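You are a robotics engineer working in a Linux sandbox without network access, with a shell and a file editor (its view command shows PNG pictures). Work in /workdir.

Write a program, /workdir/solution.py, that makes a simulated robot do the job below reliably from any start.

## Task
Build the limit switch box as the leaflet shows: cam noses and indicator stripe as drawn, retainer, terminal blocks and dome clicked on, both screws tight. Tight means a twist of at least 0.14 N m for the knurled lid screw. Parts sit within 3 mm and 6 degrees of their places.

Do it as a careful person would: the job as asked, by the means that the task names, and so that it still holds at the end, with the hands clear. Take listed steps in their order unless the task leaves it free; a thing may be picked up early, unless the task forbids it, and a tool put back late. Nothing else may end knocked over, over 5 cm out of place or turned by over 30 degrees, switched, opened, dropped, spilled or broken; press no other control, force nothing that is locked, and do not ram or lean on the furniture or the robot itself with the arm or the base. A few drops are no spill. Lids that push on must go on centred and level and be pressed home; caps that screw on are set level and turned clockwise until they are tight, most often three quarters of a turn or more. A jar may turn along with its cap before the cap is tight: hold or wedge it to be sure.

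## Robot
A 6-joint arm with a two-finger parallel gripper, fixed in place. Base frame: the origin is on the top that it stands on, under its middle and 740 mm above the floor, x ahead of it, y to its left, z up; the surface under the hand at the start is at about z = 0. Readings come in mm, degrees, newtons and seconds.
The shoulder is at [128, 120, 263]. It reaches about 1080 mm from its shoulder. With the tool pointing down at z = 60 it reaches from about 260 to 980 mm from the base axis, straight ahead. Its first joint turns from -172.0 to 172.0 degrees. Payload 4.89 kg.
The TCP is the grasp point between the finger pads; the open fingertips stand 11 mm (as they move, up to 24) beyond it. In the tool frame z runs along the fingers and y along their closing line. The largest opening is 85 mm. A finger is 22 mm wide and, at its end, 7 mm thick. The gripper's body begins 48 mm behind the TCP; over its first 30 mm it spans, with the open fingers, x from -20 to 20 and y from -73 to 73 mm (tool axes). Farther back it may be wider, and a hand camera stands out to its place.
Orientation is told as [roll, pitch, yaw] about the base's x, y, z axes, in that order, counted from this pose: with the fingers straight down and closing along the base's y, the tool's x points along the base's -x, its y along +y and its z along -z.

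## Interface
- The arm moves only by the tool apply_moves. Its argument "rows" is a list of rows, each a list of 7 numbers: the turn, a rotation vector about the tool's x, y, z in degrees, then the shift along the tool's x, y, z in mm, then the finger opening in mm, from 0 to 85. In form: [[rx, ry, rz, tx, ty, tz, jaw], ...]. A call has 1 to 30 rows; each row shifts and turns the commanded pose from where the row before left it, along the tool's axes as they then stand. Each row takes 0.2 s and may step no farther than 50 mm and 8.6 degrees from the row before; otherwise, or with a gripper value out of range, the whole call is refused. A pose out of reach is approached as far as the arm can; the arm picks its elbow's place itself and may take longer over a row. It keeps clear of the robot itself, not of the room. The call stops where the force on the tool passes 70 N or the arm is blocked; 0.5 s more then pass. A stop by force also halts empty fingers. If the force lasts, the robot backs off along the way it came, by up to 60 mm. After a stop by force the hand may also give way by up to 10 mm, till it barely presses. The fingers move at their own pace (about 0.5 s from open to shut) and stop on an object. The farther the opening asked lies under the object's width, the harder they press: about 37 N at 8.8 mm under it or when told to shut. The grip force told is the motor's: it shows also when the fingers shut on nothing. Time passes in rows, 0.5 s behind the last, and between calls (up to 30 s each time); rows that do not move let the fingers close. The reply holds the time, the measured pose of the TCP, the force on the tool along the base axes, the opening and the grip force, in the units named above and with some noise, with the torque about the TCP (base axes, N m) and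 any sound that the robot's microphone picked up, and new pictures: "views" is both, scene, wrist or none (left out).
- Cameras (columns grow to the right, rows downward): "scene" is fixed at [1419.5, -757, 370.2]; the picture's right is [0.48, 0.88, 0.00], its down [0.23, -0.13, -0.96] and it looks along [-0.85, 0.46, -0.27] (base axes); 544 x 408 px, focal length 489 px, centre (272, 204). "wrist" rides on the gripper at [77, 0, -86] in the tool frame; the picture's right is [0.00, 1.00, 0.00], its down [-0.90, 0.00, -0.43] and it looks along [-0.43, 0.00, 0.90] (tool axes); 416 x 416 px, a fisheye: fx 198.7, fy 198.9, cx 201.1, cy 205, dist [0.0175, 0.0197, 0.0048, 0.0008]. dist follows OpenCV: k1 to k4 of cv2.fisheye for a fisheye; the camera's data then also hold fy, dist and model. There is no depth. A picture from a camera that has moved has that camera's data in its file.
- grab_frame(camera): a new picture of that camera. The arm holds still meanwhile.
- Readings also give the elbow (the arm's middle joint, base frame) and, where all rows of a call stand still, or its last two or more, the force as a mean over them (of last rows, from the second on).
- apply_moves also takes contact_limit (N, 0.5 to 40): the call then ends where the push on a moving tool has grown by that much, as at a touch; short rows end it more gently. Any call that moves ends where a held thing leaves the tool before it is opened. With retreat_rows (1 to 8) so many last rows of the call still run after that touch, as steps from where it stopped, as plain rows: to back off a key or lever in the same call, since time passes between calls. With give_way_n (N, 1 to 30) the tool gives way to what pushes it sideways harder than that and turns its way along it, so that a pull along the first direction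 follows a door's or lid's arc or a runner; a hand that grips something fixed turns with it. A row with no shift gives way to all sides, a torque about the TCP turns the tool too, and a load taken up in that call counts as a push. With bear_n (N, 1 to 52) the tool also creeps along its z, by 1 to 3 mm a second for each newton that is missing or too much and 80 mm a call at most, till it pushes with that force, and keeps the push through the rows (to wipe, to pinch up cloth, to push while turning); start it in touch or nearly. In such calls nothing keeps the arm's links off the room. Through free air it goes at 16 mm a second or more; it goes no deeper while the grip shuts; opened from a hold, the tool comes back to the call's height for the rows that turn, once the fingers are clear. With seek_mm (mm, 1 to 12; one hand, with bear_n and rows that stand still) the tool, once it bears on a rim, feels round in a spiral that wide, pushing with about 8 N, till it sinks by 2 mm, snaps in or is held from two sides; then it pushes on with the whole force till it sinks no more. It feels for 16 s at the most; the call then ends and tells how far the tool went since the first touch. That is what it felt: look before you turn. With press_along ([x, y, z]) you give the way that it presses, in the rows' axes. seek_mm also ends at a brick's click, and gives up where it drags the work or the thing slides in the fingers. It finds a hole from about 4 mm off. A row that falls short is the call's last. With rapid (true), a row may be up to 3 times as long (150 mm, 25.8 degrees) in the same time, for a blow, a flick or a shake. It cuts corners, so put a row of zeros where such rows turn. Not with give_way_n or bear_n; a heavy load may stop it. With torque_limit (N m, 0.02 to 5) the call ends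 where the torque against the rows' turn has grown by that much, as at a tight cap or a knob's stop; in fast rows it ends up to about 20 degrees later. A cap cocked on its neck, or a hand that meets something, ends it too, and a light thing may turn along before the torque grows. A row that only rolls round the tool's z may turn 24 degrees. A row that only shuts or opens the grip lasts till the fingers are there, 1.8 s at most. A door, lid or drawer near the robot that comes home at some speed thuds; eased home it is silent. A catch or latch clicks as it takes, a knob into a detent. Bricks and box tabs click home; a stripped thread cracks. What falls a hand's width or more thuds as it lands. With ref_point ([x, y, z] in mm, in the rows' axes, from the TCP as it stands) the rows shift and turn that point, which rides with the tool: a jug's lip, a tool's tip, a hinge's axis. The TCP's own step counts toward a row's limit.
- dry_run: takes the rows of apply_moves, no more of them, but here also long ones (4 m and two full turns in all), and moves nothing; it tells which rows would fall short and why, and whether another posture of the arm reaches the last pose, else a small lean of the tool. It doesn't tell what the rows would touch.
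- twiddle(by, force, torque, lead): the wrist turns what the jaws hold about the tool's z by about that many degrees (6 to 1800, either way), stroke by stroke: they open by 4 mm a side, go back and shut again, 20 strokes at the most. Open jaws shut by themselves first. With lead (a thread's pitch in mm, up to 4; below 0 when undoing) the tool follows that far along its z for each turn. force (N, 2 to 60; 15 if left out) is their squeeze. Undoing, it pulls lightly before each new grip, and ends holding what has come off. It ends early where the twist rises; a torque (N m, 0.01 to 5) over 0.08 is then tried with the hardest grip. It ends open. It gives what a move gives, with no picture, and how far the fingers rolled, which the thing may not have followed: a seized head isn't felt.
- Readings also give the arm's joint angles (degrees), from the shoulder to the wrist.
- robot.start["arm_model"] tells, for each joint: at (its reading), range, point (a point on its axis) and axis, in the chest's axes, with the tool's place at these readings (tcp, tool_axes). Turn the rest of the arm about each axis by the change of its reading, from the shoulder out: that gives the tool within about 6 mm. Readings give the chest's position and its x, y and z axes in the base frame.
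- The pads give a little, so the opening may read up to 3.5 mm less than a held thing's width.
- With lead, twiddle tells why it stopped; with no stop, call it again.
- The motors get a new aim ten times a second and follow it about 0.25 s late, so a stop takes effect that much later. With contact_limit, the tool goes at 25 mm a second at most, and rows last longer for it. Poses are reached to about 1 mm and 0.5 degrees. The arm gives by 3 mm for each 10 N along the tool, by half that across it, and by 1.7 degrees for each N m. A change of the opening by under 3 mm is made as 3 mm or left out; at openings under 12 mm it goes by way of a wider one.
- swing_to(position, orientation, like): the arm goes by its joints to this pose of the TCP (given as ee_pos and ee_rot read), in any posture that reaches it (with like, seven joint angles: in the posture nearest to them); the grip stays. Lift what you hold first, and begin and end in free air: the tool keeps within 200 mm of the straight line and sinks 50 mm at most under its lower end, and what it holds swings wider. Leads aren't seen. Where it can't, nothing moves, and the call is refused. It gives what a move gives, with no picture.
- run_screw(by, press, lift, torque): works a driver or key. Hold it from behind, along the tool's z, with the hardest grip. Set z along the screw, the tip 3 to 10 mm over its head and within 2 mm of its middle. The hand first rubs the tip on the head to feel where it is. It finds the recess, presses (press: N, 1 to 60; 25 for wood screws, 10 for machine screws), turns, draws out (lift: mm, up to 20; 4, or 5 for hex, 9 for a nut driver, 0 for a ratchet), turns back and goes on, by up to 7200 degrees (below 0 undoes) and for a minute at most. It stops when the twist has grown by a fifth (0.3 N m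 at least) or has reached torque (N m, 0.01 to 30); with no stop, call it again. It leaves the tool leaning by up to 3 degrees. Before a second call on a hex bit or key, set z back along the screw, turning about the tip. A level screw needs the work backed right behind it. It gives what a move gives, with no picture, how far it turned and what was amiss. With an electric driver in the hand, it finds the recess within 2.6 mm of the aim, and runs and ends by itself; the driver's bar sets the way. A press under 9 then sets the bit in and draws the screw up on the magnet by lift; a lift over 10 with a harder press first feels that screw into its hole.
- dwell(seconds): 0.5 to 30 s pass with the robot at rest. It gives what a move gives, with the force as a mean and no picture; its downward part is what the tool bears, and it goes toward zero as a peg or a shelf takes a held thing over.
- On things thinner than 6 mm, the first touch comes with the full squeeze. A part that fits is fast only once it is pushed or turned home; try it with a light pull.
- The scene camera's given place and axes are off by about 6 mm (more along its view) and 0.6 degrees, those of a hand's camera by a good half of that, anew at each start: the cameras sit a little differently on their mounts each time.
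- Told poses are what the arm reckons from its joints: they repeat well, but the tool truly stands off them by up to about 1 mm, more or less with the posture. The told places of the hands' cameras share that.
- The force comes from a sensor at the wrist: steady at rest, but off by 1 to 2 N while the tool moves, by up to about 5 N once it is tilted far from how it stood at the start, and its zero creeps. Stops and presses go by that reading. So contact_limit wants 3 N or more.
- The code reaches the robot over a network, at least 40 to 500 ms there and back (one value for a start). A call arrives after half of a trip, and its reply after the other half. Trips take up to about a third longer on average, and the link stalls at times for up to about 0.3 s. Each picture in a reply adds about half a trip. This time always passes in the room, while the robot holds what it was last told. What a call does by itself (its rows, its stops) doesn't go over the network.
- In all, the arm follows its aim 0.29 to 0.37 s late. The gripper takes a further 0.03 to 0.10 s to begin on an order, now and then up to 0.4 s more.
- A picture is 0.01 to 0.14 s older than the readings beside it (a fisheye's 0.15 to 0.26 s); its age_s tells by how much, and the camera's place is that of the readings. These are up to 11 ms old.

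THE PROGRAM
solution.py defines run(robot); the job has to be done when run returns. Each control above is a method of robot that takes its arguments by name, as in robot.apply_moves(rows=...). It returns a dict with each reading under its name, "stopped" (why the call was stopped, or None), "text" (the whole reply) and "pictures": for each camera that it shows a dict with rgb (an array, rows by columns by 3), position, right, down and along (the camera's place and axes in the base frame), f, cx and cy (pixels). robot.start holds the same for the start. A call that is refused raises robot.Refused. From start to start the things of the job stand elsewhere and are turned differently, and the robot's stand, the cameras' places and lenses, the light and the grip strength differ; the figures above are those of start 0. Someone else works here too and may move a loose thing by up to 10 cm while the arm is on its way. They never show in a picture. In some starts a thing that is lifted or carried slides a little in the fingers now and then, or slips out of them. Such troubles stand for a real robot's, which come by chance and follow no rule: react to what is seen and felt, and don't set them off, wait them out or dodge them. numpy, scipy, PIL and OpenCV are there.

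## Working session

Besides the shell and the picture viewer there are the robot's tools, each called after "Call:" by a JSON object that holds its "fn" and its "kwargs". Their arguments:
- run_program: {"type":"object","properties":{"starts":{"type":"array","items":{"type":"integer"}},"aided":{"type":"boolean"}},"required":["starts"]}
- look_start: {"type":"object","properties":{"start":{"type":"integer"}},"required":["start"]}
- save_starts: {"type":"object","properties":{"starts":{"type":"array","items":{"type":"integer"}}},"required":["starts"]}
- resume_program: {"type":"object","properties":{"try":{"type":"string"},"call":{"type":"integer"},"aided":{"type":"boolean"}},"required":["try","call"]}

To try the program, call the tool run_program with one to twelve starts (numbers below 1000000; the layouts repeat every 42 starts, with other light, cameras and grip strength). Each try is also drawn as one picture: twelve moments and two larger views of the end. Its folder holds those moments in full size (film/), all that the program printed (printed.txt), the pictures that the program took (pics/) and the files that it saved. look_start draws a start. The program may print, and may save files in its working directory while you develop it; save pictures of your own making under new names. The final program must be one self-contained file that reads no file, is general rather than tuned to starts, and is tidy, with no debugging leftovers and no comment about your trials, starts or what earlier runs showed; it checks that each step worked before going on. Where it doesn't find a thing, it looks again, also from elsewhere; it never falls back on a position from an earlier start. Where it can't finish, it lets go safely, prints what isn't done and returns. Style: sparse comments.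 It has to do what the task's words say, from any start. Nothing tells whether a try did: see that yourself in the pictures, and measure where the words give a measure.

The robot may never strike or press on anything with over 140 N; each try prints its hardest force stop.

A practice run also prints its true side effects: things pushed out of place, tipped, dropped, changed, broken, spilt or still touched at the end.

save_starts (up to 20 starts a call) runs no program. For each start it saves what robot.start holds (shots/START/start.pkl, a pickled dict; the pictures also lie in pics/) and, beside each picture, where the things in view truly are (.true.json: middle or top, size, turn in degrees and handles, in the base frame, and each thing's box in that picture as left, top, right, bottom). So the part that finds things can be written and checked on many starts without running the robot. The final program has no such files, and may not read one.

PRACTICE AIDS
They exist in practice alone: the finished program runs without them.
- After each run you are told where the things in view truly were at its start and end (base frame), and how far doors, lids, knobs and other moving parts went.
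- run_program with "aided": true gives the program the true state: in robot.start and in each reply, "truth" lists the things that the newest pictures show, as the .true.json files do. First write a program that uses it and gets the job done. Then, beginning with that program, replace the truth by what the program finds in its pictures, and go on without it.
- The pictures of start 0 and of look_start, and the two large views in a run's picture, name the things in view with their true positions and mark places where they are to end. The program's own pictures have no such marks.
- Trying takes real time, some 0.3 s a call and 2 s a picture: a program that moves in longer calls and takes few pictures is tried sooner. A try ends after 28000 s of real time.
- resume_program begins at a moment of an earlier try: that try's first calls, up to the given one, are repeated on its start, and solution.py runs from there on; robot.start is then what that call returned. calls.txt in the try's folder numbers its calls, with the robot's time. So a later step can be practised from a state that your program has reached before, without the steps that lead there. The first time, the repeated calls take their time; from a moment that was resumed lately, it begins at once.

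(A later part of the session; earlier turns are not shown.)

```bash
cd /workdir && cat src/20_vision.py src/25_reach.py src/30_arm.py
```

```text
# ---------------------------------------------------------------- pictures

def sample(image, pixels):
    """The image's values at pixel places, zero outside it."""
    places = pixels.reshape(-1, 2).astype(np.float32)
    width = min(len(places), 4096)
    grid = np.resize(places, (-(-len(places) // width), width, 2))
    values = cv2.remap(image, grid, None, cv2.INTER_LINEAR).reshape(-1, *image.shape[2:])
    return values[:len(places)].reshape(pixels.shape[:-1] + image.shape[2:])


def widened(image, cells):
    return cv2.dilate(image, cv2.getStructuringElement(cv2.MORPH_ELLIPSE, (2 * cells + 1,) * 2))


class View:
    """A fisheye picture, the hand's pose when it was taken, and the camera's true seat on its mount."""

    def __init__(self, picture, tool, opening, mount):
        self.rgb = picture["rgb"].astype(np.float32)
        self.smooth = cv2.GaussianBlur(self.rgb, (0, 0), 0.7)
        self.focal = np.array([picture["f"], picture["fy"]])
        self.centre = np.array([picture["cx"], picture["cy"]])
        self.dist = np.r_[1, picture["dist"]][::-1]
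        self.tool, self.opening, self.mount = tool, opening, mount

    @property
    def pose(self):
        return self.tool @ CAMERA @ self.mount

    @property
    def eye(self):
        return self.pose[:3, 3]

    def pixels(self, local):
        radius = np.maximum(np.hypot(local[..., 0], local[..., 1]), 1e-6)
        angle = np.arctan2(radius, local[..., 2])
        scale = np.minimum(angle * np.polyval(self.dist, angle * angle), 3) / radius
        return self.centre + self.focal * local[..., :2] * scale[..., None]

    def project(self, points):
        return self.pixels(carry(inv(self.pose), points))

    def inside(self, pixels, margin=5):
        height, width = self.rgb.shape[:2]
        return ((pixels > margin).all(-1) & (pixels < [width - margin, height - margin]).all(-1)
                & (np.linalg.norm(pixels - self.centre, axis=-1) < 1.11 * self.focal[0] - margin))

    def silhouette(self, shape, pose, margin=0):
        mask = np.zeros(self.rgb.shape[:2], np.uint8)
        for corners in shape.corners:
            low, high = np.split(corners, 2)
            points = np.vstack([corners, (low + high) / 2, (corners + np.roll(corners, 1, 0)) / 2])
            local = carry(inv(self.pose) @ pose, points)
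            if local[:, 2].max() > 0:
                local[:, 2] = np.maximum(local[:, 2], 1)
                cv2.fillConvexPoly(mask, np.round(hull(self.pixels(local))).astype(np.int32), 1)
        return widened(mask, margin) > 0

    def ball(self, centre, radius):
        mask = np.zeros(self.rgb.shape[:2], np.uint8)
        local = carry(inv(self.pose), centre)
        size = self.focal[0] * np.arcsin(min(1, radius / np.linalg.norm(local)))
        return cv2.circle(mask, np.round(self.pixels(local)).astype(int).tolist(), int(size), 1, -1)

    def would_show(self, tool, points):
        """Which points a picture with the hand at this other pose would show."""
        pixels = self.pixels(carry(inv(tool @ CAMERA @ self.mount), points))
        return sample(self.clear.astype(np.float32), pixels) > 0.99

    def clear(self):
        """The pixels that show the room and not the hand."""
        rows, columns = np.indices(self.rgb.shape[:2])
        hand = self.silhouette(hand_shape(self.opening), self.tool, 9)
        return self.inside(np.dstack([columns, rows]), 3) & ~hand & (rows < self.centre[1] + 110)

    def tensor(self):
        gx, gy = (cv2.Sobel(self.smooth, cv2.CV_32F, *d, scale=0.125) for d in ((1, 0), (0, 1)))
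        xx, yy, xy = (gx * gx).sum(2), (gy * gy).sum(2), (gx * gy).sum(2)
        return np.dstack([xx - yy, 2 * xy]) / (np.sqrt((xx + yy) * (xx + yy + 15 ** 2)) + 4)[..., None]

    def contour(self, shape, pose, screens=(), behind_hand=True):
        """The model's visible edges: world points, pixels, pixel normals and weights."""
        if behind_hand:
            screens = [*screens, (hand_shape(self.opening), self.tool)]
        local, along, weight, outline = shape.edges(pose, self.eye, screens)
        points = carry(pose, local)
        pixels = self.project(points)
        step = self.project(carry(pose, local + along)) - pixels
        normals = unit(step) @ np.array([[0.0, 1.0], [-1.0, 0.0]])
        size = np.linalg.norm(step, axis=1)
        keep = self.inside(pixels) & (size > 40 / np.linalg.norm(points - self.eye, axis=1))
        # A crease that nearly coincides with an outline can't be told from it.
        inner, outer = np.flatnonzero(keep & ~outline), np.flatnonzero(keep & outline)
        if len(inner) and len(outer):
            delta = pixels[outer][None] - pixels[inner][:, None]
            across = np.abs((delta * normals[inner][:, None]).sum(2))
            near = (across < 2.5) & ((delta ** 2).sum(2) < 9 + (shape.spacing * size[inner, None] / 2) ** 2)
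            keep[inner[(near & (np.abs(normals[inner] @ normals[outer].T) > 0.9)).any(1)]] = False
        return points[keep], pixels[keep], normals[keep], weight[keep]

    def seek(self, pixels, normals, reach):
        """Offsets along the normals to the likeliest picture edges, and how plain those edges are."""
        steps = np.arange(-reach - 1, reach + 1.01, 0.5)
        line = pixels[:, None] + normals[:, None] * steps[:, None]
        side = normals[:, None, ::-1] * [1, -1]
        colours = sample(self.smooth, np.stack([line - side, line, line + side])).mean(0)
        slope = np.linalg.norm(colours[:, 2:] - colours[:, :-2], axis=2)
        mid = slope[:, 1:-1]
        peak = (mid >= slope[:, :-2]) & (mid > slope[:, 2:])
        rank = peak * np.sqrt(mid) * np.exp(-(steps[2:-2] / reach) ** 2)
        i, row = rank.argmax(1), np.arange(len(pixels))
        a, b, c = slope[row, i], slope[row, i + 1], slope[row, i + 2]
        offset = steps[i + 2] + 0.25 * (a - c) / np.minimum(a - 2 * b + c, -1e-6)
        found = peak[row, i]
        return np.where(found, offset, 0), found * b ** 2 / (b ** 2 + 15 ** 2)

    def flow(self, points, normals, pivot):
        """How pixels move along their normals as the points shift (mm) or turn (degrees) about the pivot."""
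        base = self.project(points)
        shift = np.stack([((self.project(points + 0.01 * e) - base) * normals).sum(1) for e in np.eye(3)], 1) * 100
        return np.c_[shift, np.radians(np.cross(points - pivot, shift))]

    def agreement(self, pixels, normals):
        """How strongly the picture changes across these normals, less how it changes along them."""
        field = sample(self.tensor, pixels)
        return (field[..., 0] * (normals[:, 0] ** 2 - normals[:, 1] ** 2)
                + field[..., 1] * 2 * normals[:, 0] * normals[:, 1])


def nudged(pose, step, pivot):
    return frame(pivot + step[:3], step[3:]) @ frame(-pivot) @ pose


def match_score(shape, pose, views, screens=()):
    """The share of the model's visible edges that the pictures show, from 0 to 1."""
    total = count = 0.0
    for view in views:
        _, pixels, normals, weight = view.contour(shape, pose, screens)
        if len(pixels):
            offset, plain = view.seek(pixels, normals, 2)
            aligned = np.clip(view.agreement(pixels + normals * offset[:, None], normals) * 4, 0, 1)
            total += (weight * np.sqrt(plain) * aligned * np.exp(-(offset / 1.1) ** 2)).sum()
            count += weight.sum()
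    return total / (count + 5)


def refine(shape, pose, views, spread, screens=(), reaches=(3, 2, 1.5, 1.5), axes=np.eye(3), prior=None):
    """Pulls the model onto the pictures' edges. spread: the doubt in mm and degrees about the given axes."""
    basis = np.kron(np.eye(2), axes) * spread
    prior = pose if prior is None else prior
    for reach in reaches:
        pivot = carry(pose, shape.middle)
        rows = []
        for view in views:
            points, pixels, normals, weight = view.contour(shape, pose, screens)
            if len(points):
                offset, plain = view.seek(pixels, normals, reach)
                rows.append(np.c_[view.flow(points, normals, pivot) @ basis, offset, weight * plain])
        if not rows:
            break
        gone = np.r_[pivot - carry(prior, shape.middle), turn_of(pose @ inv(prior))]
        step = robust_step(np.vstack(rows), reach, np.linalg.pinv(basis) @ gone)
        pose = nudged(pose, basis @ step, pivot)
    return pose


def robust_step(rows, reach, gone):
    """Solves rows of [slopes, offset, weight] for a step in units of the prior's spread."""
    slopes, offset, weight = rows[:, :-2], rows[:, -2], rows[:, -1]
    step = np.zeros(slopes.shape[1])
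    for _ in range(5):
        trust = weight / (1 + ((offset - slopes @ step) / (0.35 * reach)) ** 2)
        step = np.linalg.solve(slopes.T @ (slopes * trust[:, None]) + np.eye(len(step)),
                               slopes.T @ (trust * offset) - gone)
    return step


def shift_grid(radius, step, a=EX, b=EY):
    line = np.arange(-int(radius / step), int(radius / step) + 1) * step
    grid = np.array([u * a + v * b for u in line for v in line])
    return grid[np.linalg.norm(grid, axis=1) <= radius + 1e-6]


def scan(shape, poses, views, shifts, screens=(), keep=3):
    """The poses, each at its best shift, whose edges agree best with the pictures."""
    found = []
    for pose in poses:
        total, count = np.zeros(len(shifts)), 8.0
        for view in views:
            points, pixels, normals, weight = view.contour(shape, pose, screens)
            some = slice(None, None, 1 + len(points) // 160)
            points, pixels, normals, weight = points[some], pixels[some], normals[some], weight[some]
            if len(points):
                slopes = np.stack([view.project(points + e) - pixels for e in np.eye(3)])
                total += view.agreement(pixels + np.tensordot(shifts, slopes, 1), normals) @ weight
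                count += weight.sum()
        best = total.argmax()
        found.append((total[best] / count, frame(shifts[best]) @ pose))
    return [pose for _, pose in sorted(found, key=lambda item: -item[0])[:keep]]


ON_TABLE, NEAR_TABLE = np.array([3, 3, 0.5, 0, 0, 10]), np.array([3, 3, 1, 0, 0, 10])


def locate(shape, poses, views, radius, screens=(), spread=ON_TABLE, keep=3):
    """The best fit near any of the poses, and its score."""
    step = min(np.linalg.norm(view.eye - poses[0][:3, 3]) for view in views) / 160
    starts = scan(shape, poses, views, shift_grid(radius, max(step, radius / 22)), screens, keep)
    fits = [refine(shape, pose, views, spread, screens) for pose in starts]
    return max(((pose, match_score(shape, pose, views, screens)) for pose in fits), key=lambda fit: fit[1])


def calibrate_roughly(shape, pose, views):
    """Shifts the camera's seat so that the thing stands on the table, and at one place, in all views."""
    guesses = [pose @ flat(z=z, yaw=yaw) for z in (-7, 0, 7) for yaw in (0, 180)]
    fits = [locate(shape, guesses, [view], 18, spread=np.array([3, 3, 4, 0, 0, 5])) for view in views]
    slopes = np.vstack([np.c_[np.eye(3, 2), -view.pose[:3, :3]] for view in views])
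    seen = np.concatenate([fit[:3, 3] for fit, _ in fits])
    trust = np.repeat([score ** 3 for _, score in fits], 3)
    x, y, *shift = np.linalg.lstsq(slopes * trust[:, None], seen * trust, rcond=None)[0]
    views[0].mount[:3, 3] += shift
    return flat(x, y, 0, yaw_of(max(fits, key=lambda fit: fit[1])[0]))


def calibrate(shape, pose, views):
    """Finds the camera's seat on its mount together with the pose of a fixed thing seen from many sides."""
    spread = np.array([3, 3, 0.3, 0.05, 0.05, 3, 4, 4, 4, 0.4, 0.4, 0.4])
    pose, mount = calibrate_roughly(shape, pose, views), views[0].mount
    for reach in (3, 3, 2, 2, 1.5, 1.5):
        pivot, rows = carry(pose, shape.middle), []
        for view in views:
            points, pixels, normals, weight = view.contour(shape, pose)
            offset, plain = view.seek(pixels, normals, reach)
            seat = -view.flow(points, normals, view.eye) @ np.kron(np.eye(2), view.pose[:3, :3])
            rows.append(np.c_[np.c_[view.flow(points, normals, pivot), seat] * spread, offset, weight * plain])
        gone = np.r_[0, 0, pose[2, 3], turn_of(pose @ flat(yaw=-yaw_of(pose)))[:2], 0, mount[:3, 3], turn_of(mount)]
        step = robust_step(np.vstack(rows), reach, gone / spread) * spread
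        pose = nudged(pose, step[:6], pivot)
        mount[:] = mount @ frame(step[6:9], step[9:])
    return pose


# ---------------------------------------------------------------- reach and free space

SHOULDER = np.array([60.0, 0.0, 263.0])
UPPER_ARM, FOREARM, WRIST_SIDE, WRIST_LINK, HAND_LENGTH = 425.0, 392.0, 134.0, 100.0, 242.0
MAST, MAST_BEARING = np.array([-67.0, -170.0]), -107.0
LINK_RADII = np.repeat([60, 50, 56, 44, 54, 44], [2, 10, 5, 10, 3, 16])


def posture(tools):
    """For a stack of tool poses: which are in reach, the first and last joint's angles, and points in the links."""
    pointing = tools[:, :3, 2]
    wrist = tools[:, :3, 3] - HAND_LENGTH * pointing - SHOULDER
    radius = np.hypot(wrist[:, 0], wrist[:, 1])
    first = np.arctan2(wrist[:, 1], wrist[:, 0]) - np.arcsin(np.minimum(WRIST_SIDE / radius, 1))
    ahead = np.c_[np.cos(first), np.sin(first), 0 * first]
    side = np.cross(EZ, ahead)
    link = unit(np.cross(pointing, side))
    bend = wrist - WRIST_LINK * link
    out, up = (bend * ahead).sum(1), bend[:, 2]
    span = np.hypot(out, up)
    cosine = (span ** 2 + UPPER_ARM ** 2 - FOREARM ** 2) / (2 * span * UPPER_ARM)
    rise = np.arctan2(up, out) + np.arccos(np.clip(cosine, -1, 1))
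    elbow = UPPER_ARM * (np.cos(rise)[:, None] * ahead + np.sin(rise)[:, None] * EZ)
    across = tools[:, :3, 0]
    last = np.degrees(np.arctan2((np.cross(across, link) * pointing).sum(1), -(link * across).sum(1)))
    inner = bend - 127 * side
    runs = [(130 * side, 158 * side, 2), (0.1 * elbow + 138 * side, 0.94 * elbow + 138 * side, 10),
            (elbow + 150 * side, elbow + 27 * side, 5), (elbow + 7 * side, inner + 0.1 * (inner - elbow), 13),
            (inner - 30 * side, bend, 6), (bend - 45 * link, wrist - 20 * link, 5),
            (wrist - 45 * pointing, wrist + 70 * pointing, 5)]
    links = np.concatenate([np.linspace(a, b, n, axis=1) for a, b, n in runs], axis=1) + SHOULDER
    in_reach = (span < 812) & (span > 157) & (radius > 190) & (np.abs(last) < 168)
    in_reach &= (np.linalg.norm(links[..., :2] - MAST, axis=2) > LINK_RADII + 48).all(1)
    in_reach &= np.degrees(first) > MAST_BEARING
    return in_reach, np.degrees(first), last, links


def pointing_down(position, yaw=0.0, lean=0.0):
    """A tool pose; a positive lean, about the closing line, lifts the camera's side."""
    return flat(*position, yaw) @ spin(EY, lean) @ DOWN


def bearing_of(point):
    return np.degrees(np.arctan2(point[1] - SHOULDER[1], point[0] - SHOULDER[0]))


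def around_base(bearing, radius, z):
    angle = np.radians(bearing)
    return np.array([SHOULDER[0] + radius * np.cos(angle), SHOULDER[1] + radius * np.sin(angle), z])


def sweep(start, goal):
    """Poses, a third of a row apart, that swing round the base and keep the last joint within its range."""
    ends = []
    for tool, _, first, last in zip((start, goal), *posture(np.array([start, goal]))[:3]):
        wrist = tool[:3, 3] - HAND_LENGTH * tool[:3, 2]
        swing = unit(np.cross(tool[:3, 2], EZ)) * tilt_of(tool @ DOWN)
        twist = first - last + wrap(yaw_of(frame(turn=-swing) @ tool @ DOWN) - first + last)
        ends.append([bearing_of(wrist), np.linalg.norm((wrist - SHOULDER)[:2]), tool[2, 3], twist, *swing])

    def between(n):
        values = np.linspace(*ends, n + 1)
        tools = np.tile(np.eye(4), (n + 1, 1, 1))
        turn = Rotation.from_rotvec(values[:, 4:], degrees=True) * Rotation.from_rotvec(values[:, 3:4] * EZ, True)
        tools[:, :3, :3] = turn.as_matrix() @ DOWN[:3, :3]
        tools[:, :3, 3] = around_base(*values[:, :3].T).T + HAND_LENGTH * tools[:, :3, 2] * [1, 1, 0]
        return tools

    rough = between(6)
    rows = 6 * np.max([apart(a, b) for a, b in zip(rough, rough[1:])] / np.array([47, 8.1]))
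    return between(3 * max(1, int(np.ceil(rows))))


def board_gap(leaflet, points):
    """How far the points are from the leaflet's board."""
    local = carry(inv(leaflet @ BOARD), points) - [0, BOARD_SIZE[1] / 2, -2.5]
    return np.linalg.norm(np.maximum(np.abs(local) - [*BOARD_SIZE / 2, 2.5], 0), axis=-1)


ROBOT_BODY = (Shape().prism(rect(280, 356, x=13, y=-41), 68, 100, 0).prism(circle(80, 60), 100, 330, 0)
              .prism(circle(120), 0, 68, 0))


class Room:
    """Heights of all that stands on the table, widened by margins for the fingers, for travel and for the links."""
    CELL, CORNER, SIZE = 2.0, np.array([-400.0, -1250.0]), (1250, 850)
    UNSEEN_HEIGHT = 45.0

    def __init__(self, things, leaflet, bearing, failed):
        self.leaflet, self.failed = leaflet, failed
        self.hub = pointing_down(around_base(bearing, 560, 330), bearing)
        heights = self.paint([(ROBOT_BODY, np.eye(4)), *things])
        self.wide = np.kron(widened(widened(heights, 3)[2::5, 2::5], 4), np.ones((5, 5), np.float32))
        heights = np.maximum(heights, widened(self.paint([(LEAFLET_BULK, leaflet)]), 2))
        self.tight = widened(heights, 1)
        self.roomy = widened(self.tight, 4)

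    def paint(self, things):
        heights = np.zeros(self.SIZE, np.float32)
        pieces = [carry(pose, corners) for shape, pose in things for corners in shape.corners]
        for piece in sorted(pieces, key=lambda corners: corners[:, 2].max()):
            outline = np.round(hull((piece[:, :2] - self.CORNER) / self.CELL) * 16).astype(np.int32)
            cv2.fillConvexPoly(heights, outline, float(piece[:, 2].max() + 1), shift=4)
        return heights

    def height(self, layer, points):
        cells = np.round((points[..., :2] - self.CORNER) / self.CELL).astype(int)
        return layer[np.clip(cells[..., 1], 0, self.SIZE[0] - 1), np.clip(cells[..., 0], 0, self.SIZE[1] - 1)]

    def distances(self, level):
        """A layer that tells how far each place is from anything that reaches this height."""
        return cv2.distanceTransform((self.tight < level).astype(np.uint8), cv2.DIST_L2, 5) * self.CELL

    def clearance(self, tools, points, layer, floor=0.0):
        """How high the lowest of these tool-frame points stays over the things, for each tool pose."""
        world = points @ tools[:, :3, :3].transpose(0, 2, 1) + tools[:, None, :3, 3]
        return (world[..., 2] - np.maximum(self.height(layer, world), floor)).min(1)

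    def arm_fits(self, tools, reserve=1.0):
        """Which poses the arm can take; the reserve is for those that are chosen ahead and may yet shift a little."""
        in_reach, _, last, links = posture(tools)
        over = links[..., 2] - self.height(self.wide, links) - LINK_RADII
        return (in_reach & (np.abs(last) < 168 - 4 * reserve) & (over[:, 5:] > 6 + 3 * reserve).all(1)
                & (board_gap(self.leaflet, links) > LINK_RADII + 12 + 12 * reserve).all(1))

    def is_untried(self, tool):
        """Whether this pose of the hand is unlike those in which something has gone wrong."""
        return all(np.greater(apart(tool, other), (25, 14)).any() for other in self.failed)

    def route(self, start, goal, points):
        """Poses that lead up from the start, across and down to the goal; None where there is no free way."""
        lowest = max(start[2, 3], goal[2, 3])
        for height in (lowest, *np.arange(lowest + 15, max(460, lowest + 100), 20)):
            up, down = self.climb(start, height), self.climb(goal, height)
            if up and down:
                corners = up + down[::-1]
                legs = [sweep(a, b) for a, b in zip(corners, corners[1:])]
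                tools = np.concatenate(legs)
                if (self.arm_fits(tools[1:], 0).all()
                        and self.clearance(tools, points, self.roomy, self.UNSEEN_HEIGHT).min() > 8):
                    return [up[0], *(tool for leg in legs for tool in leg[3::3]), goal]
        return None

    def climb(self, tool, height):
        """Straight up as far as the arm reaches, then up and toward the middle of its reach."""
        straight = np.array([raised(tool, rise) for rise in np.linspace(0, height - tool[2, 3], 12)])
        in_reach = posture(straight)[0]
        if in_reach[1:].all():
            return [straight[-1]]
        inward = around_base(bearing_of(tool[:3, 3]), 560, tool[2, 3]) - tool[:3, 3]
        pulled = np.array([frame(inward * share) @ straight[-1] for share in np.linspace(0.05, 1, 20)])
        fits = self.arm_fits(pulled)
        return [straight[np.argmin(in_reach[1:])], pulled[fits.argmax()]] if fits.any() else None


# ---------------------------------------------------------------- the arm

STILL = [0.0] * 6
TIGHT_TWIST, THREAD_PITCH = 0.21, 0.8


class Arm:
    """Keeps track of the commanded pose and turns poses into rows."""

    def __init__(self, robot):
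        self.robot = robot
        self.mount, self.camera_offsets, self.clicked = np.eye(4), [], False
        self.read(robot.start)
        self.aim, self.doubt, self.jaw = self.pose.copy(), 0.3, 85.0

    def read(self, reply):
        self.reply = reply
        self.pose = placed(DOWN, reply["ee_pos"])
        self.pose[:3, :3] = Rotation.from_euler("xyz", reply["ee_rot"], degrees=True).as_matrix() @ DOWN[:3, :3]
        self.opening = reply["opening"]
        self.stopped = reply["stopped"] or any(words in reply["text"] for words in ("out of reach", "leant on"))
        self.force = np.array(reply.get("mean force", reply["contact_force"]))
        self.clicked |= any(sound in reply["text"].partition("heard:")[2] for sound in ("snap", "click"))
        return reply

    def rows(self, path, speed):
        rows, at = [], self.aim
        for goal in path:
            distance, angle = apart(at, goal)
            turn = turn_of(inv(at) @ goal)
            n = int(np.ceil(max(distance / (0.2 * speed), angle / 8.5) - 1e-4))
            shift = (goal[:3, 3] - at[:3, 3]) / max(n, 1)
            for _ in range(n):
                rows.append([*(turn / n), *(shift @ at[:3, :3])])
                at = placed(at @ frame(turn=turn / n), at[:3, 3] + shift)
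        return rows

    def send(self, rows, **options):
        return self.read(self.robot.apply_moves(rows=[[*map(float, row), self.jaw] for row in rows], **options))

    def move(self, *path, speed=248, settle=0, **options):
        """Follows the poses; tells whether it got to the last one."""
        rows = self.rows(path, speed) + [STILL] * settle
        turning = any(apart(self.aim, goal)[1] > 0.5 for goal in path)
        for first in range(0, len(rows), 30):
            self.send(rows[first:first + 30], **options)
            if self.stopped:
                self.lose_aim(turning)
                return False
        self.aim = path[-1].copy()
        if settle and not options:
            self.learn_aim()
        return True

    def lose_aim(self, turned=True):
        self.aim, self.doubt = placed(self.pose if turned else self.aim, self.pose[:3, 3]), 1.0

    def learn_aim(self):
        """At rest in free air, the measured pose tells where the commanded one lies."""
        distance, angle = apart(self.aim, self.pose)
        if distance > 1.6 or angle > 0.9:
            self.aim, self.doubt = self.pose.copy(), 0.4
        else:
            gain = self.doubt ** 2 / (self.doubt ** 2 + 0.4 ** 2)
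            self.aim[:3, 3] += gain * (self.pose[:3, 3] - self.aim[:3, 3])
            self.doubt = max(0.15, self.doubt * np.sqrt(1 - gain))

    def reach(self, *path, speed=248):
        """Like move, but comes to rest at the last pose and corrects what is left over."""
        arrived = self.move(*path, speed=speed, settle=3)
        distance, angle = apart(self.pose, path[-1])
        if arrived and (distance > 1.6 or angle > 0.9):
            arrived = self.move(path[-1], speed=speed, settle=3)
        return arrived

    def grip(self, opening):
        self.jaw = float(np.clip(opening, 0, 85))
        self.send([STILL] * 3)

    def twiddle(self, angle):
        """Turns what is between the fingers clockwise; tells whether it ended by getting tight."""
        reply = self.read(self.robot.twiddle(by=angle, force=15, torque=TIGHT_TWIST, lead=THREAD_PITCH))
        self.lose_aim()
        self.jaw = self.opening
        return "rose to the torque" in reply["text"]

    def look(self):
        picture = self.robot.grab_frame(camera="wrist")["pictures"]["wrist"]
        told = frame(picture["position"])
        axes = np.column_stack([picture[key] for key in ("right", "down", "along")])
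        told[:3, :3] = Rotation.from_matrix(axes).as_matrix()
        # The told camera and tool poses differ by a steady shift; the camera's is the later reading.
        tool = told @ inv(CAMERA)
        self.camera_offsets.append(tool[:3, 3] - self.pose[:3, 3])
        tool[:3, 3] -= np.median(self.camera_offsets[-25:], axis=0)
        return View(picture, tool, self.opening, self.mount)
```

```bash
cd /workdir && cat src/40_find.py
```

```text
# ---------------------------------------------------------------- finding the large things

def tones(rgb):
    """Lightness, and how much greener and bluer than red a colour is, on a log scale."""
    red, green, blue = np.moveaxis(np.log(rgb + 14), -1, 0)
    return np.stack([(red + green + blue) / 3, green - red, blue - red], -1)


def table_tint(views):
    """The table's colour under this light: it is the bluest large thing in view."""
    seen = np.vstack([tones(cv2.blur(view.rgb, (5, 5)))[view.clear & (view.rgb.max(2) < 253)] for view in views])
    seen = seen[(seen[:, 0] > 4.3) & (seen[:, 2] > seen[:, 1] + 0.03)]
    return np.median(seen[seen[:, 2] > 0.7 * np.percentile(seen[:, 2], 85)], axis=0) * [0, 1, 1]


def open_view(view, things=()):
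    """The pixels in which neither the robot nor any of these things hides the table."""
    hidden = view.silhouette(ROBOT_BODY, np.eye(4), 2).astype(np.uint8)
    for link, radius in zip(posture(view.tool[None])[3][0, :17], LINK_RADII):
        hidden |= view.ball(link, radius + 15)
    for shape, pose in things:
        hidden |= view.silhouette(shape, pose, 2)
    return view.clear & (hidden == 0)


def blueness(colours, tint):
    """1 where the tones are the table's, 0 where they are not."""
    _, green, blue = np.moveaxis(colours - tint, -1, 0)
    return np.clip(np.minimum((blue + 0.6 * tint[2]) / 0.06, (0.2 - np.abs(green)) / 0.05), 0, 1)


def paleness(view, tint):
    """1 where the picture is white or grey, -1 where it shows the table, and a little under 0 for other colours."""
    colours = tones(view.smooth)
    light, green, blue = np.moveaxis(colours - tint, -1, 0)
    pale = np.min([(-0.2 - blue) / 0.06, (0.4 * blue - green) / 0.04, (blue + 0.75) / 0.1, light / 0.2 - 20], axis=0)
    return np.clip(pale, -0.2 - 0.8 * blueness(colours, tint), 1).astype(np.float32)


def leaflet_scores(guesses, views, maps, margin):
    """For rows of x, y and yaw: how pale the pictures are within the leaflet's outline and not around it."""
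    across, up = np.linspace(-210 + margin, 210 - margin, 5), np.linspace(margin, 305 - margin, 4)
    within = np.vstack([carry(BOARD, [(x, y, 0) for x in across for y in up]), [(x, 190 - margin, 0) for x in across]])
    rim = [(x, 305 + margin, 0) for x in across] + [(s * (210 + margin), y, 0) for s in (1, -1) for y in up]
    around = np.vstack([carry(BOARD, rim), [(x, y, 0) for x in across for y in (-margin, 190 + margin)]])
    points = np.vstack([within, around])
    sign = np.repeat([1, -1], [len(within), len(around)])
    poses = np.tile(np.eye(4), (len(guesses), 1, 1))
    poses[:, :3, :3] = Rotation.from_rotvec(guesses[:, 2:] * EZ, degrees=True).as_matrix()
    poses[:, :2, 3] = guesses[:, :2]
    world = points @ poses[:, :3, :3].transpose(0, 2, 1) + poses[:, None, :3, 3]
    total = 0
    for view, pale in zip(views, maps):
        values = sample(pale, view.project(world)) * sign
        # The foot hides the surroundings of the board, and the board those of the foot.
        eye = ((view.eye - poses[:, :3, 3])[:, None] @ poses[:, :3, :3])
        hidden = np.zeros(values.shape, bool)
        for plane, depth in ((BOARD, 305), (np.eye(4), 190)):
            start, end = carry(inv(plane), eye), carry(inv(plane), points)
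            hit = start + (end - start) * (start[..., 2:] / (start[..., 2:] - end[:, 2:] + 1e-6))
            hidden |= (np.abs(hit[..., 0]) < 210) & (np.abs(hit[..., 1] - depth / 2) < depth / 2)
        total += (values * ((sign > 0) | ~hidden)).sum(1)
    return total


def best_apart(guesses, scores, count, spacing):
    """The best rows of x, y and yaw that differ from each other by the spacing."""
    chosen, left = [], guesses[np.argsort(-scores)]
    while len(left) and len(chosen) < count:
        chosen.append(left[0])
        left = left[(np.abs(np.c_[left[:, :2] - left[0, :2], wrap(left[:, 2] - left[0, 2])]) > spacing).any(1)]
    return np.array(chosen)


def find_leaflet(views, tint):
    """The leaflet's pose, and a score that is over 0.5 where it is plain to see."""
    pale = [paleness(view, tint) * open_view(view) for view in views]
    guesses = np.array(list(itertools.product(range(100, 1000, 45), range(-900, 800, 45), range(0, 360, 15))), float)
    step = np.array([45, 45, 15])
    for blur, margin, count in ((6, 45, 24), (4, 25, 10), (2, 12, 5), (1, 6, 3)):
        maps = [cv2.GaussianBlur(image, (0, 0), blur) for image in pale]
        chosen = best_apart(guesses, leaflet_scores(guesses, views, maps, margin), count, step * 1.5)
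        step = step / 2.5
        guesses = (chosen[:, None] + np.array(list(itertools.product(range(-3, 4), repeat=3))) * step).reshape(-1, 3)
    # Seen along its board, it looks much like itself turned round.
    turned = [[*carry(flat(x, y, 0, yaw), (0, 195, 0))[:2], yaw + 180] for x, y, yaw in chosen]
    chosen, fits = np.vstack([chosen, turned]), []
    for (x, y, yaw), fill in zip(chosen, leaflet_scores(chosen, views, maps, margin) / len(views)):
        pose = refine(LEAFLET, flat(x, y, 0, yaw), views, np.array([10, 10, 0.1, 0, 0, 3]), reaches=(5, 4, 3, 2, 2))
        fits.append((pose, match_score(LEAFLET, pose, views) * np.clip(fill / 12, 0, 1)))
    return max(fits, key=lambda fit: fit[1])


# ---------------------------------------------------------------- the table seen from above

GROUND_CELL = 2.5
GROUND = np.dstack(np.meshgrid(np.arange(-100, 1200, GROUND_CELL), np.arange(-1100, 900, GROUND_CELL), 6.0))


def sight(eye, points):
    """How well a camera shows these places on the table: 1 when straight down from 400 mm."""
    distance = np.linalg.norm(eye - points, axis=-1)
    steep = (eye[2] - points[..., 2]) / distance
    return np.minimum((steep * 400 / distance) ** 2, 1.5) * (steep > 0.5)


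def from_above(views, images, things):
    """The mean of the views' images at each place of the table, and how well that place was seen."""
    total, seen = 0, np.zeros(GROUND.shape[:2])
    for view, image in zip(views, images):
        pixels = view.project(GROUND)
        weight = sight(view.eye, GROUND) * (sample(open_view(view, things).astype(np.float32), pixels) > 0.99)
        total = total + sample(image.astype(np.float32), pixels).reshape(*weight.shape, -1) * weight[..., None]
        seen += weight
    return total / (seen[..., None] + 0.01), seen


def patches(mask):
    count, labels = cv2.connectedComponents(mask.astype(np.uint8))
    return [labels == label for label in range(1, count)]


def pale_patches(views, tint, things):
    """The poses of large, pale, oblong patches, with x along their length."""
    pale = from_above(views, [paleness(view, tint) for view in views], things)[0][..., 0]
    found = []
    for patch in patches(cv2.morphologyEx((pale > 0.4).astype(np.uint8), cv2.MORPH_OPEN, np.ones((7, 7)))):
        middle, size, angle = cv2.minAreaRect(GROUND[patch][:, :2].astype(np.float32))
        rim = pale[(widened(patch.astype(np.uint8), 12) > 0) & ~patch]
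        if 100 < max(size) < 230 and 22 < min(size) < 150 and (rim < -0.5).mean() > 0.15:
            found.append(flat(*middle, 0, angle + 90 * (size[1] > size[0])))
    return found


def contrast(view, tint, things):
    """Per pixel: the tones less those of the surroundings, how far they stand out, and whether that is the table."""
    size = int(8000 / view.eye[2]) * 2 + 1
    shown = open_view(view, things)[..., None].astype(np.float32)
    spread = cv2.blur(np.dstack([view.rgb * shown, shown]), (2 * size,) * 2)
    filled = np.where(shown > 0, view.rgb, spread[..., :3] / (spread[..., 3:] + 1e-4))
    ground = tones(cv2.medianBlur(filled.astype(np.uint8), size).astype(np.float32))
    difference = tones(view.smooth) - ground
    light, green, blue = np.moveaxis(difference, -1, 0)
    size = np.linalg.norm([np.maximum(2.5 * light, -light), 6 * green, 6 * blue], axis=0)
    # Shadows and the fixture's plate are darker than the table, and as blue or a little bluer.
    size[(light < -0.15) & (np.abs(green - 0.03) < 0.09) & (np.abs(blue - 0.1) < 0.13)] = 0
    return np.dstack([difference, np.minimum(size, 1), blueness(ground, tint)])


def small_spots(views, tint, things):
    """The outline and colour of each small thing on the table, and how well each place was seen."""
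    image, seen = from_above(views, [contrast(view, tint, things) for view in views], things)
    found = []
    for patch in patches(cv2.morphologyEx((image[..., 3] > 0.62).astype(np.uint8), cv2.MORPH_OPEN, np.ones((3, 3)))):
        if 18 < patch.sum() < 1200 and image[patch, 4].mean() > 0.5:
            outline, difference = hull(GROUND[patch][:, :2]), image[patch, :3]
            size = np.linalg.norm(difference, axis=1)
            colour = difference[size > np.percentile(size, 60)].mean(0)
            if np.ptp(outline, axis=0).max() < 170 and (np.linalg.norm(colour[1:]) > 0.18 or colour[0] < -0.5):
                found.append((outline, colour))
    return found, seen


def colour_of(shape, pose, views):
    """The tones of a thing in close pictures, less those of the table around it."""
    differences = []
    for view in views:
        mask = view.silhouette(shape, pose).astype(np.uint8)
        within = (cv2.erode(mask, np.ones((3, 3))) > 0) & view.clear
        around = (widened(mask, 28) > widened(mask, 14)) & view.clear
        if within.any() and around.any():
            colours = tones(view.smooth)
            ground = colours[around]
            ground = np.median(ground[ground[:, 2] >= np.median(ground[:, 2])], axis=0)
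            differences.append(np.median(colours[within], axis=0) - ground)
    return np.mean(differences, axis=0) if differences else np.zeros(3)


FREE = np.array([2, 2, 3, 5, 5, 5])


def best_lie(kind, place, radius, views, screens):
    """How a part of this kind would lie near this place to look like the pictures, and how well it would."""
    fits = []
    for rank, turn in enumerate(kind.rests):
        poses = [frame(place) @ pose for pose in kind.resting(turn)]
        pose, score = locate(kind.shape, poses, views, radius, screens, keep=4)
        fits.append((pose, score - 0.03 * (rank > 0)))
    pose, score = max(fits, key=lambda fit: fit[1])
    # It may lie askew on something else.
    askew = refine(kind.shape, pose, views, FREE, screens, reaches=(5, 4, 3, 2, 1.5))
    askew_score = match_score(kind.shape, askew, views, screens) - (0.02 if kind is SCREW else 0.12)
    return (askew, askew_score) if askew_score > score else (pose, score)
```

```bash
cd /workdir && cat src/45_bench.py
```

```text
# ---------------------------------------------------------------- the bench

class Stuck(Exception):
    """The job can't go on."""


class OutOfReach(Stuck):
    """The arm finds no free way to a part."""


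@dataclasses.dataclass(eq=False)
class Thing:
    """Something on the table; its kind is None until it has been seen from close by."""
    shape: Shape
    pose: np.ndarray
    kind: Kind = None
    colour: np.ndarray = None
    fixed: bool = False
    score: float = 0.0
    views: tuple = ()

    @property
    def middle(self):
        return carry(self.pose, self.shape.middle)

    @property
    def corners(self):
        return carry(self.pose, self.shape.points)

    def beside(self, other):
        return np.linalg.norm((self.middle - other.middle)[:2])


def places_within(pose, length, width, step=25):
    """Places on the table, within the arm's reach, that fill a rectangle about the pose."""
    x, y = np.meshgrid(np.arange(-length / 2, length / 2 + 1, step), np.arange(-width / 2, width / 2 + 1, step))
    places = carry(pose, np.c_[x.ravel(), y.ravel(), np.full(x.size, 6.0)])
    return places[(np.linalg.norm((places - SHOULDER)[:, :2], axis=1) < 1090) & (places[:, 0] > -50)]


class Bench:
    """What is known of the things on the table, and the ways to look at them."""

    def __init__(self, arm):
        self.arm = arm
        self.things, self.blanks, self.unsettled, self.failed = [], [], [], []
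        self.leaflet = self.box = self.stand = self.tint = self.latest = self.places = None

    def solids(self, *without):
        return [(thing.shape, thing.pose) for thing in self.things if thing not in without]

    def large_solids(self, *without):
        large = [thing for thing in self.things if (thing.fixed or thing.kind in (LID, SHAFT)) and thing not in without]
        return [(LEAFLET, self.leaflet), *((thing.shape, thing.pose) for thing in large)]

    def screens(self, thing):
        """The known things that may hide this one."""
        near = [other for other in self.things if other.kind and not other.fixed and other.beside(thing) < 70]
        return self.large_solids(thing, *near) + [(other.shape, other.pose) for other in near if other is not thing]

    def room(self, *without):
        plate = [(FIXTURE_PLATE, self.box.pose)] if self.box else []
        bearing = bearing_of(self.box.middle) if self.box else 0.0
        return Room(self.solids(*without) + plate, self.leaflet, bearing, self.failed)

    def look(self):
        self.latest = self.arm.look()
        return self.latest

    def view_from(self, tool, room):
        """A picture from this pose with open fingers, or None where no way leads there."""
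        path = room.route(self.arm.aim, tool, hand_points(85)) if room.arm_fits(tool[None])[0] else None
        if path is None:
            return None
        self.arm.jaw = 85.0
        return self.look() if self.arm.reach(*path) else None

    def shows(self, tool, places, solids):
        eye = (tool @ CAMERA)[:3, 3]
        shown = self.latest.would_show(tool, places)
        for shape, pose in [(ROBOT_BODY, np.eye(4)), *solids]:
            shown &= ~shape.hides(carry(inv(pose), places), carry(inv(pose), eye))
        return shown

    def look_around(self):
        """Finds the leaflet without swinging the base far, since the upper arm might strike it."""
        ahead = posture(self.arm.aim[None])[1][0]
        aside = ahead - 25 if ahead > -8 else ahead + 20
        views = []
        for first, reach, height, turns in ((ahead, 520, 490, (0, 120, -120)), (aside, 480, 560, (-60, 60, 160)),
                                            (ahead, 360, 600, (60, -60, -160))):
            position = around_base(first + np.degrees(np.arcsin(WRIST_SIDE / reach)), reach, height)
            self.arm.move(raised(self.arm.aim, max(0, 400 - self.arm.aim[2, 3])))
            for turn in turns:
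                self.arm.reach(*sweep(self.arm.aim, pointing_down(position, first + turn))[3::3])
                views.append(self.look())
            self.tint = table_tint(views)
            self.leaflet, score = find_leaflet(views, self.tint)
            if score > 0.55:
                break
        if score < 0.3:
            raise Stuck("the leaflet was not found")
        return views

    def edge_past_leaflet(self):
        """An arm that starts beyond the leaflet's corner has to swing past it closely, and so does it slowly."""
        bearing = bearing_of(carry(self.leaflet, (0, 150, 0)))
        front = pointing_down(around_base(bearing, 450, 520), bearing)
        if not self.room().route(self.arm.aim, front, hand_points(85)):
            note('edging past')  #dev
            self.arm.reach(*sweep(self.arm.aim, front)[3::3], speed=70)
            self.locate_leaflet()

    def locate_leaflet(self):
        """Looks afresh at where the leaflet stands."""
        room, views = self.room(), []
        for x, turn in ((-40, 0), (120, 90), (60, 180), (60, -90)):
            if len(views) < 2:
                tool = pointing_down(carry(self.leaflet, (x, 80, 350)), yaw_of(self.leaflet) + turn)
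                views += filter(None, [self.view_from(tool, room)])
        if views:
            pose = refine(LEAFLET, self.leaflet, views, ON_TABLE, reaches=(6, 5, 3, 2, 2))
            fit = pose, match_score(LEAFLET, pose, views)
            note('leaflet', len(views), round(fit[1], 2), (inv(self.leaflet) @ pose)[:3, 3], round(yaw_of(inv(self.leaflet) @ pose), 1))  #dev
            if fit[1] < 0.5:
                fit = max(fit, find_leaflet(views, self.tint), key=lambda fit: fit[1])
            self.leaflet = fit[0]

    def survey(self, places, earlier=(), height=315):
        """Takes pictures until these places have been seen well from two sides."""
        room, solids = self.room(), self.large_solids()

        def worth(tool):
            return self.shows(tool, places, solids) * np.minimum(1.4 * sight((tool @ CAMERA)[:3, 3], places), 0.5)

        stands = places.mean(0) + shift_grid(420, 84)
        stands = [spot for spot in stands if np.linalg.norm(places - spot, axis=1).min() < 150]
        tools = np.array([pointing_down((*spot[:2], height), bearing_of(spot) + turn)
                          for spot in stands for turn in (-110, -20, 70)])
        tools = tools[room.arm_fits(tools) & (room.clearance(tools, hand_points(85), room.roomy) > 15)]
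        gains = np.array([worth(tool) for tool in tools]).reshape(len(tools), len(places))
        need = np.maximum(1 - sum(worth(view.tool) for view in earlier), np.zeros(len(places)))
        views = list(earlier)
        while len(tools) and len(views) < len(earlier) + 12:
            gain = np.minimum(gains, need).sum(1)
            if gain.max() < 3:
                break
            best = (gain / (1500 + np.linalg.norm(tools[:, :3, 3] - self.arm.aim[:3, 3], axis=1))).argmax()
            view = self.view_from(tools[best], room)
            if view:
                views.append(view)
                need = np.maximum(need - gains[best], 0)
            gains[np.linalg.norm(tools[:, :3, 3] - tools[best, :3, 3], axis=1) < 1] = 0
        return views

    def find_large(self, views, shapes):
        """The best place for each of these shapes among the large pale patches, where it fits well."""
        rated, room = [], self.room()
        for patch in pale_patches(views, self.tint, self.large_solids()):
            near = [max(views, key=lambda view: sight(view.eye, patch[:3, 3])
                        * self.shows(view.tool, patch[None, :3, 3], self.large_solids())[0])]
            for turn in (-20, 70, -110, 160):
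                if len(near) < 2:
                    tool = pointing_down(patch[:3, 3] + 190 * EZ, bearing_of(patch[:3, 3]) + turn)
                    near += filter(None, [self.view_from(tool, room)])
            guesses = [patch @ flat(yaw=yaw) for yaw in (0, -5, 5, 180, 175, 185)]
            fits = {shape: locate(shape, [guess @ frame(-shape.middle * [1, 1, 0]) for guess in guesses], near[-1:], 22,
                                  [(LEAFLET, self.leaflet)]) for shape in (HOUSING, LOADED_STAND, LID.shape)}
            note('large', patch[:2, 3], len(near), [round(float(fit[1]), 2) for fit in fits.values()])  #dev
            for shape in shapes:
                rival = max(score for other, (_, score) in fits.items() if other is not shape)
                rated.append((fits[shape][1] - 0.5 * rival, shape, fits[shape][0]))
        found = {}
        for shape in shapes:
            options = [(rating, pose) for rating, other, pose in rated if other is shape and rating > 0.17]
            if shape is LOADED_STAND:
                options = [option for option in options if apart(option[1], found.get(HOUSING, option[1]))[0] < 330]
            if options:
                found[shape] = max(options, key=lambda option: option[0])[1]
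        return found

    def find_fixtures(self, views):
        """Finds the housing and the stand with the shaft in it; returns all pictures taken so far."""
        for length, width, height in ((600, 350, 315), (1100, 700, 380), (1400, 1000, 330)):
            views = self.survey(places_within(self.leaflet @ flat(y=-width / 2), length, width), views, height)
            self.leaflet = refine(LEAFLET, self.leaflet, views, ON_TABLE, reaches=(5, 3, 2))
            found = self.find_large(views, (HOUSING, LOADED_STAND, LID.shape))
            if HOUSING in found and LOADED_STAND in found:
                self.box, self.stand = Thing(HOUSING, found[HOUSING]), Thing(STAND, found[LOADED_STAND])
                self.box.fixed = self.stand.fixed = True
                shaft = Thing(SHAFT.shape, self.stand.pose @ SHAFT_IN_STAND, SHAFT, score=0.5)
                self.things += [self.box, self.stand, shaft]
                if LID.shape in found and apart(found[LID.shape], self.box.pose)[0] > 60:
                    self.things.append(Thing(LID.shape, found[LID.shape], LID, score=0.5))
                return views
        raise Stuck("the housing or the shaft's stand was not found")

    def calibrate(self):
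        """Looks at the housing from all round, for its exact place and the camera's seat."""
        room, views = self.room(), []
        middle = self.box.pose[:3, 3]
        for yaw, lean in ((-135, 0), (-45, 0), (45, 0), (135, 0), (70, -22), (-20, 25), (-110, -22)):
            tools = np.array([pointing_down(middle + EZ * height, bearing_of(middle) - 15 + yaw, lean) @ frame((-35, 0, 0))
                              for height in (100, 120, 145, 175)])
            tools = tools[room.arm_fits(tools) & (room.clearance(tools, hand_points(85), room.roomy) > 12)]
            views += filter(None, [self.view_from(tool, room) for tool in tools[:1]])
        if len(views) < 4:
            raise Stuck("the housing can't be seen from enough sides")
        pose = calibrate(HOUSING, self.box.pose, views)
        if match_score(HOUSING, pose, views) < 0.45:
            raise Stuck("the housing doesn't look as it should")
        self.box.pose = flat(*pose[:3, 3], yaw_of(pose))

    def update_large(self, views):
        """Corrects the places of the large things, now that the camera's seat is known."""
        self.leaflet = refine(LEAFLET, self.leaflet, views, ON_TABLE, reaches=(5, 3, 2))
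        for thing in self.things:
            if thing is self.stand or thing.kind in (LID, SHAFT):
                near = sorted(views, key=lambda view: -sight(view.eye, thing.middle))[:4]
                before = thing.pose  #dev
                if thing.kind is SHAFT:
                    thing.pose = self.stand.pose @ SHAFT_IN_STAND
                else:
                    thing.pose = refine(thing.shape, thing.pose, near, ON_TABLE, self.large_solids(thing), (4, 3, 2, 2))
                note('update', thing.pose[:3, 3], (thing.pose - before)[:3, 3])  #dev

    def drift(self, screens):
        """How the box has seemingly moved in the latest picture, through the arm's errors in this posture."""
        target = next((thing for thing in self.things if thing.fixed and thing.kind is LID), self.box)
        screens = screens + self.large_solids(target)
        pose = refine(target.shape, target.pose, [self.latest], np.array([0.7, 0.7, 0.5, 0, 0, 0.2]), screens, (2, 1.5))
        score = match_score(target.shape, pose, [self.latest], screens)
        note('drift', round(score, 2), pose[:3, 3] - target.pose[:3, 3], round(yaw_of(pose @ inv(target.pose)), 2))  #dev
        return pose @ inv(target.pose) if score > 0.45 and apart(pose, target.pose)[0] < 2 else np.eye(4)

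    def mark_places(self):
        """Places amid the things, which are sure to be on the table."""
        outline = hull([thing.middle[:2] for thing in self.things]).astype(np.float32)
        places = places_within(self.box.pose, 1100, 700, 15) * [1, 1, 0]
        self.places = places[[cv2.pointPolygonTest(outline, place[:2].tolist(), False) > 0 for place in places]]

    def take_stock(self, views, around=None):
        """Brings the list of loose things up to date where the pictures show the table well, or just around a thing."""
        if not any(thing.kind is LID for thing in self.things):
            self.things += [Thing(shape, pose, LID, score=0.5) for shape, pose in self.find_large(views, [LID.shape]).items()]
        masked = self.large_solids(around) + ([(around.shape, around.pose)] if around else [])
        spots, seen = small_spots(views, self.tint, masked)
        new = []
        for outline, colour in spots:
            middle = (outline.min(0) + outline.max(0)) / 2
            if (np.abs(carry(inv(self.box.pose), (*middle, 0))) < (600, 400, 50)).all() and middle[0] > -60:
                new.append(Thing(Shape().prism(outline - middle, 0, 24, 0), flat(*middle), colour=colour))
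        old = [thing for thing in self.things if not thing.fixed and thing.kind not in (LID, SHAFT) and thing is not around]
        if around:
            new, old = ([thing for thing in group if thing.beside(around) < reach] for group, reach in ((new, 80), (old, 95)))
        for thing in old:
            same = [spot for spot in new if spot.beside(thing) < 12]
            cell = (thing.middle[:2] - GROUND[0, 0, :2]) / GROUND_CELL
            if same and (thing.kind or around):
                new.remove(same[0])
            elif same or sample(seen.astype(np.float32), cell[None])[0] > 0.3 and not around:
                self.things.remove(thing)
        self.things += new

    def look_closely(self, thing, count=2):
        """Pictures of a thing from close by and from different sides."""
        room, solids, target = self.room(), self.large_solids(thing), thing.middle
        corners = thing.corners
        corners = np.vstack([target, corners[corners[:, :2].argmin(0)], corners[corners[:, :2].argmax(0)]])
        corners[:, 2] = target[2] + 3
        options = list(itertools.product(range(0, 360, 20), (-30, -15, 0, 15, 30, 45), (67, 100, 150, 220)))
        tools = np.array([pointing_down(target, yaw, lean) @ frame((-55, 0, -back)) for yaw, lean, back in options])
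        costs = np.array([0.7 * abs(lean + 12) + 0.5 * back for _, lean, back in options])
        free = room.arm_fits(tools) & (room.clearance(tools, hand_points(85), room.roomy, room.UNSEEN_HEIGHT) > 8)
        tools, costs, views = tools[free], costs[free], []
        costs += 150 * np.array([1 - self.shows(tool, corners, solids).mean() for tool in tools])
        sights = unit((tools @ CAMERA)[:, :3, 3] - target)
        for _ in range(count + 6):
            if len(views) == count or not np.isfinite(costs).any():
                break
            best = (costs + 0.05 * np.abs(posture(tools)[2] - posture(self.arm.aim[None])[2])).argmin()
            view = self.view_from(tools[best], room)
            spread = np.degrees(np.arccos(np.minimum(sights @ sights[best], 1)))
            costs += np.where(spread < 5, np.inf, 2.5 * np.maximum(40 - spread, 0))
            views += [view] if view else []
        return views

    def examine(self, thing, wanted):
        """Works out what a thing is and how it lies; returns the pictures, or nothing where no part fits them."""
        views = self.look_closely(thing)
        if not views:
            raise OutOfReach(f"the {wanted.name} can't be reached")
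        screens, place = self.large_solids(thing), np.r_[thing.middle[:2], self.box.pose[2, 3]]
        if thing.kind:
            fits = {thing.kind: locate(thing.shape, [thing.pose], views, 10, screens, NEAR_TABLE)} if thing.score else {}
            kinds, radius = [] if fits and fits[thing.kind][1] > 0.42 else [thing.kind], 36 if thing.kind is SCREW else 22
        else:
            fits, radius = {}, np.ptp(thing.shape.points[:, :2], axis=0).max() * 0.4 + 4
            kinds = [kind for kind in SMALL_KINDS if kind is wanted or kind.mismatch(thing.colour) < 2.5]
        for kind in kinds:
            fit = best_lie(kind, place, radius, views, screens)
            fits[kind] = max(fit, fits.get(kind, fit), key=lambda fit: fit[1])
        ratings = {kind: score - 0.04 * max(0, kind.mismatch(colour_of(kind.shape, pose, views)) - 3)
                   for kind, (pose, score) in fits.items()}
        kind = max(ratings, key=ratings.get)
        note('examine', thing.middle, {k.name[:8]: (round(fits[k][1], 2), round(r, 2)) for k, r in ratings.items()})  #dev
        if ratings[kind] < (0.28 if self.misses(thing) and kind is wanted else 0.33):
            return None
        thing.kind, thing.shape, thing.views, (thing.pose, thing.score) = kind, kind.shape, views, fits[kind]
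        self.take_stock(views, around=thing)
        return views

    def search(self, place, size=300):
        self.take_stock(self.survey(places_within(frame(place * [1, 1, 0]), size, size), height=280))

    def misses(self, thing):
        """How often a close look at this place has shown no part."""
        return sum(np.linalg.norm((thing.middle - place)[:2]) < 20 for place in self.blanks)

    def find(self, kind):
        """A loose part of this kind, freshly seen from close by."""
        def doubt(thing):
            misses = self.misses(thing)
            if thing.kind:
                return 3 * misses
            length = max(cv2.minAreaRect(thing.shape.points[:, :2].astype(np.float32))[1])
            hidden = carry(inv(self.leaflet), thing.middle)[1] > 90
            oversize = abs(length - 6 - np.ptp(kind.shape.points, axis=0).max())
            return 0.1 + kind.mismatch(thing.colour) + oversize / 15 + 3 * (misses + hidden)

        while self.unsettled:
            self.search(self.unsettled.pop())
        searches = [(1080, 680, 315), (1400, 1000, 360), (1100, 750, 240)]
        for _ in range(14):
            thing = min((t for t in self.things if not t.fixed and t.kind in (None, kind)), key=doubt, default=None)
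            if searches and (thing is None or doubt(thing) > 13 - 3 * len(searches)):
                length, width, height = searches.pop(0)
                self.take_stock(self.survey(places_within(self.box.pose, length, width), height=height))
            elif thing is None:
                break
            elif not self.examine(thing, kind):
                self.blanks.append(thing.middle)
                self.things.remove(thing)
                self.search(thing.middle)
            elif thing.kind is kind:
                return thing
        raise OutOfReach(f"the {kind.name} was not found")
```

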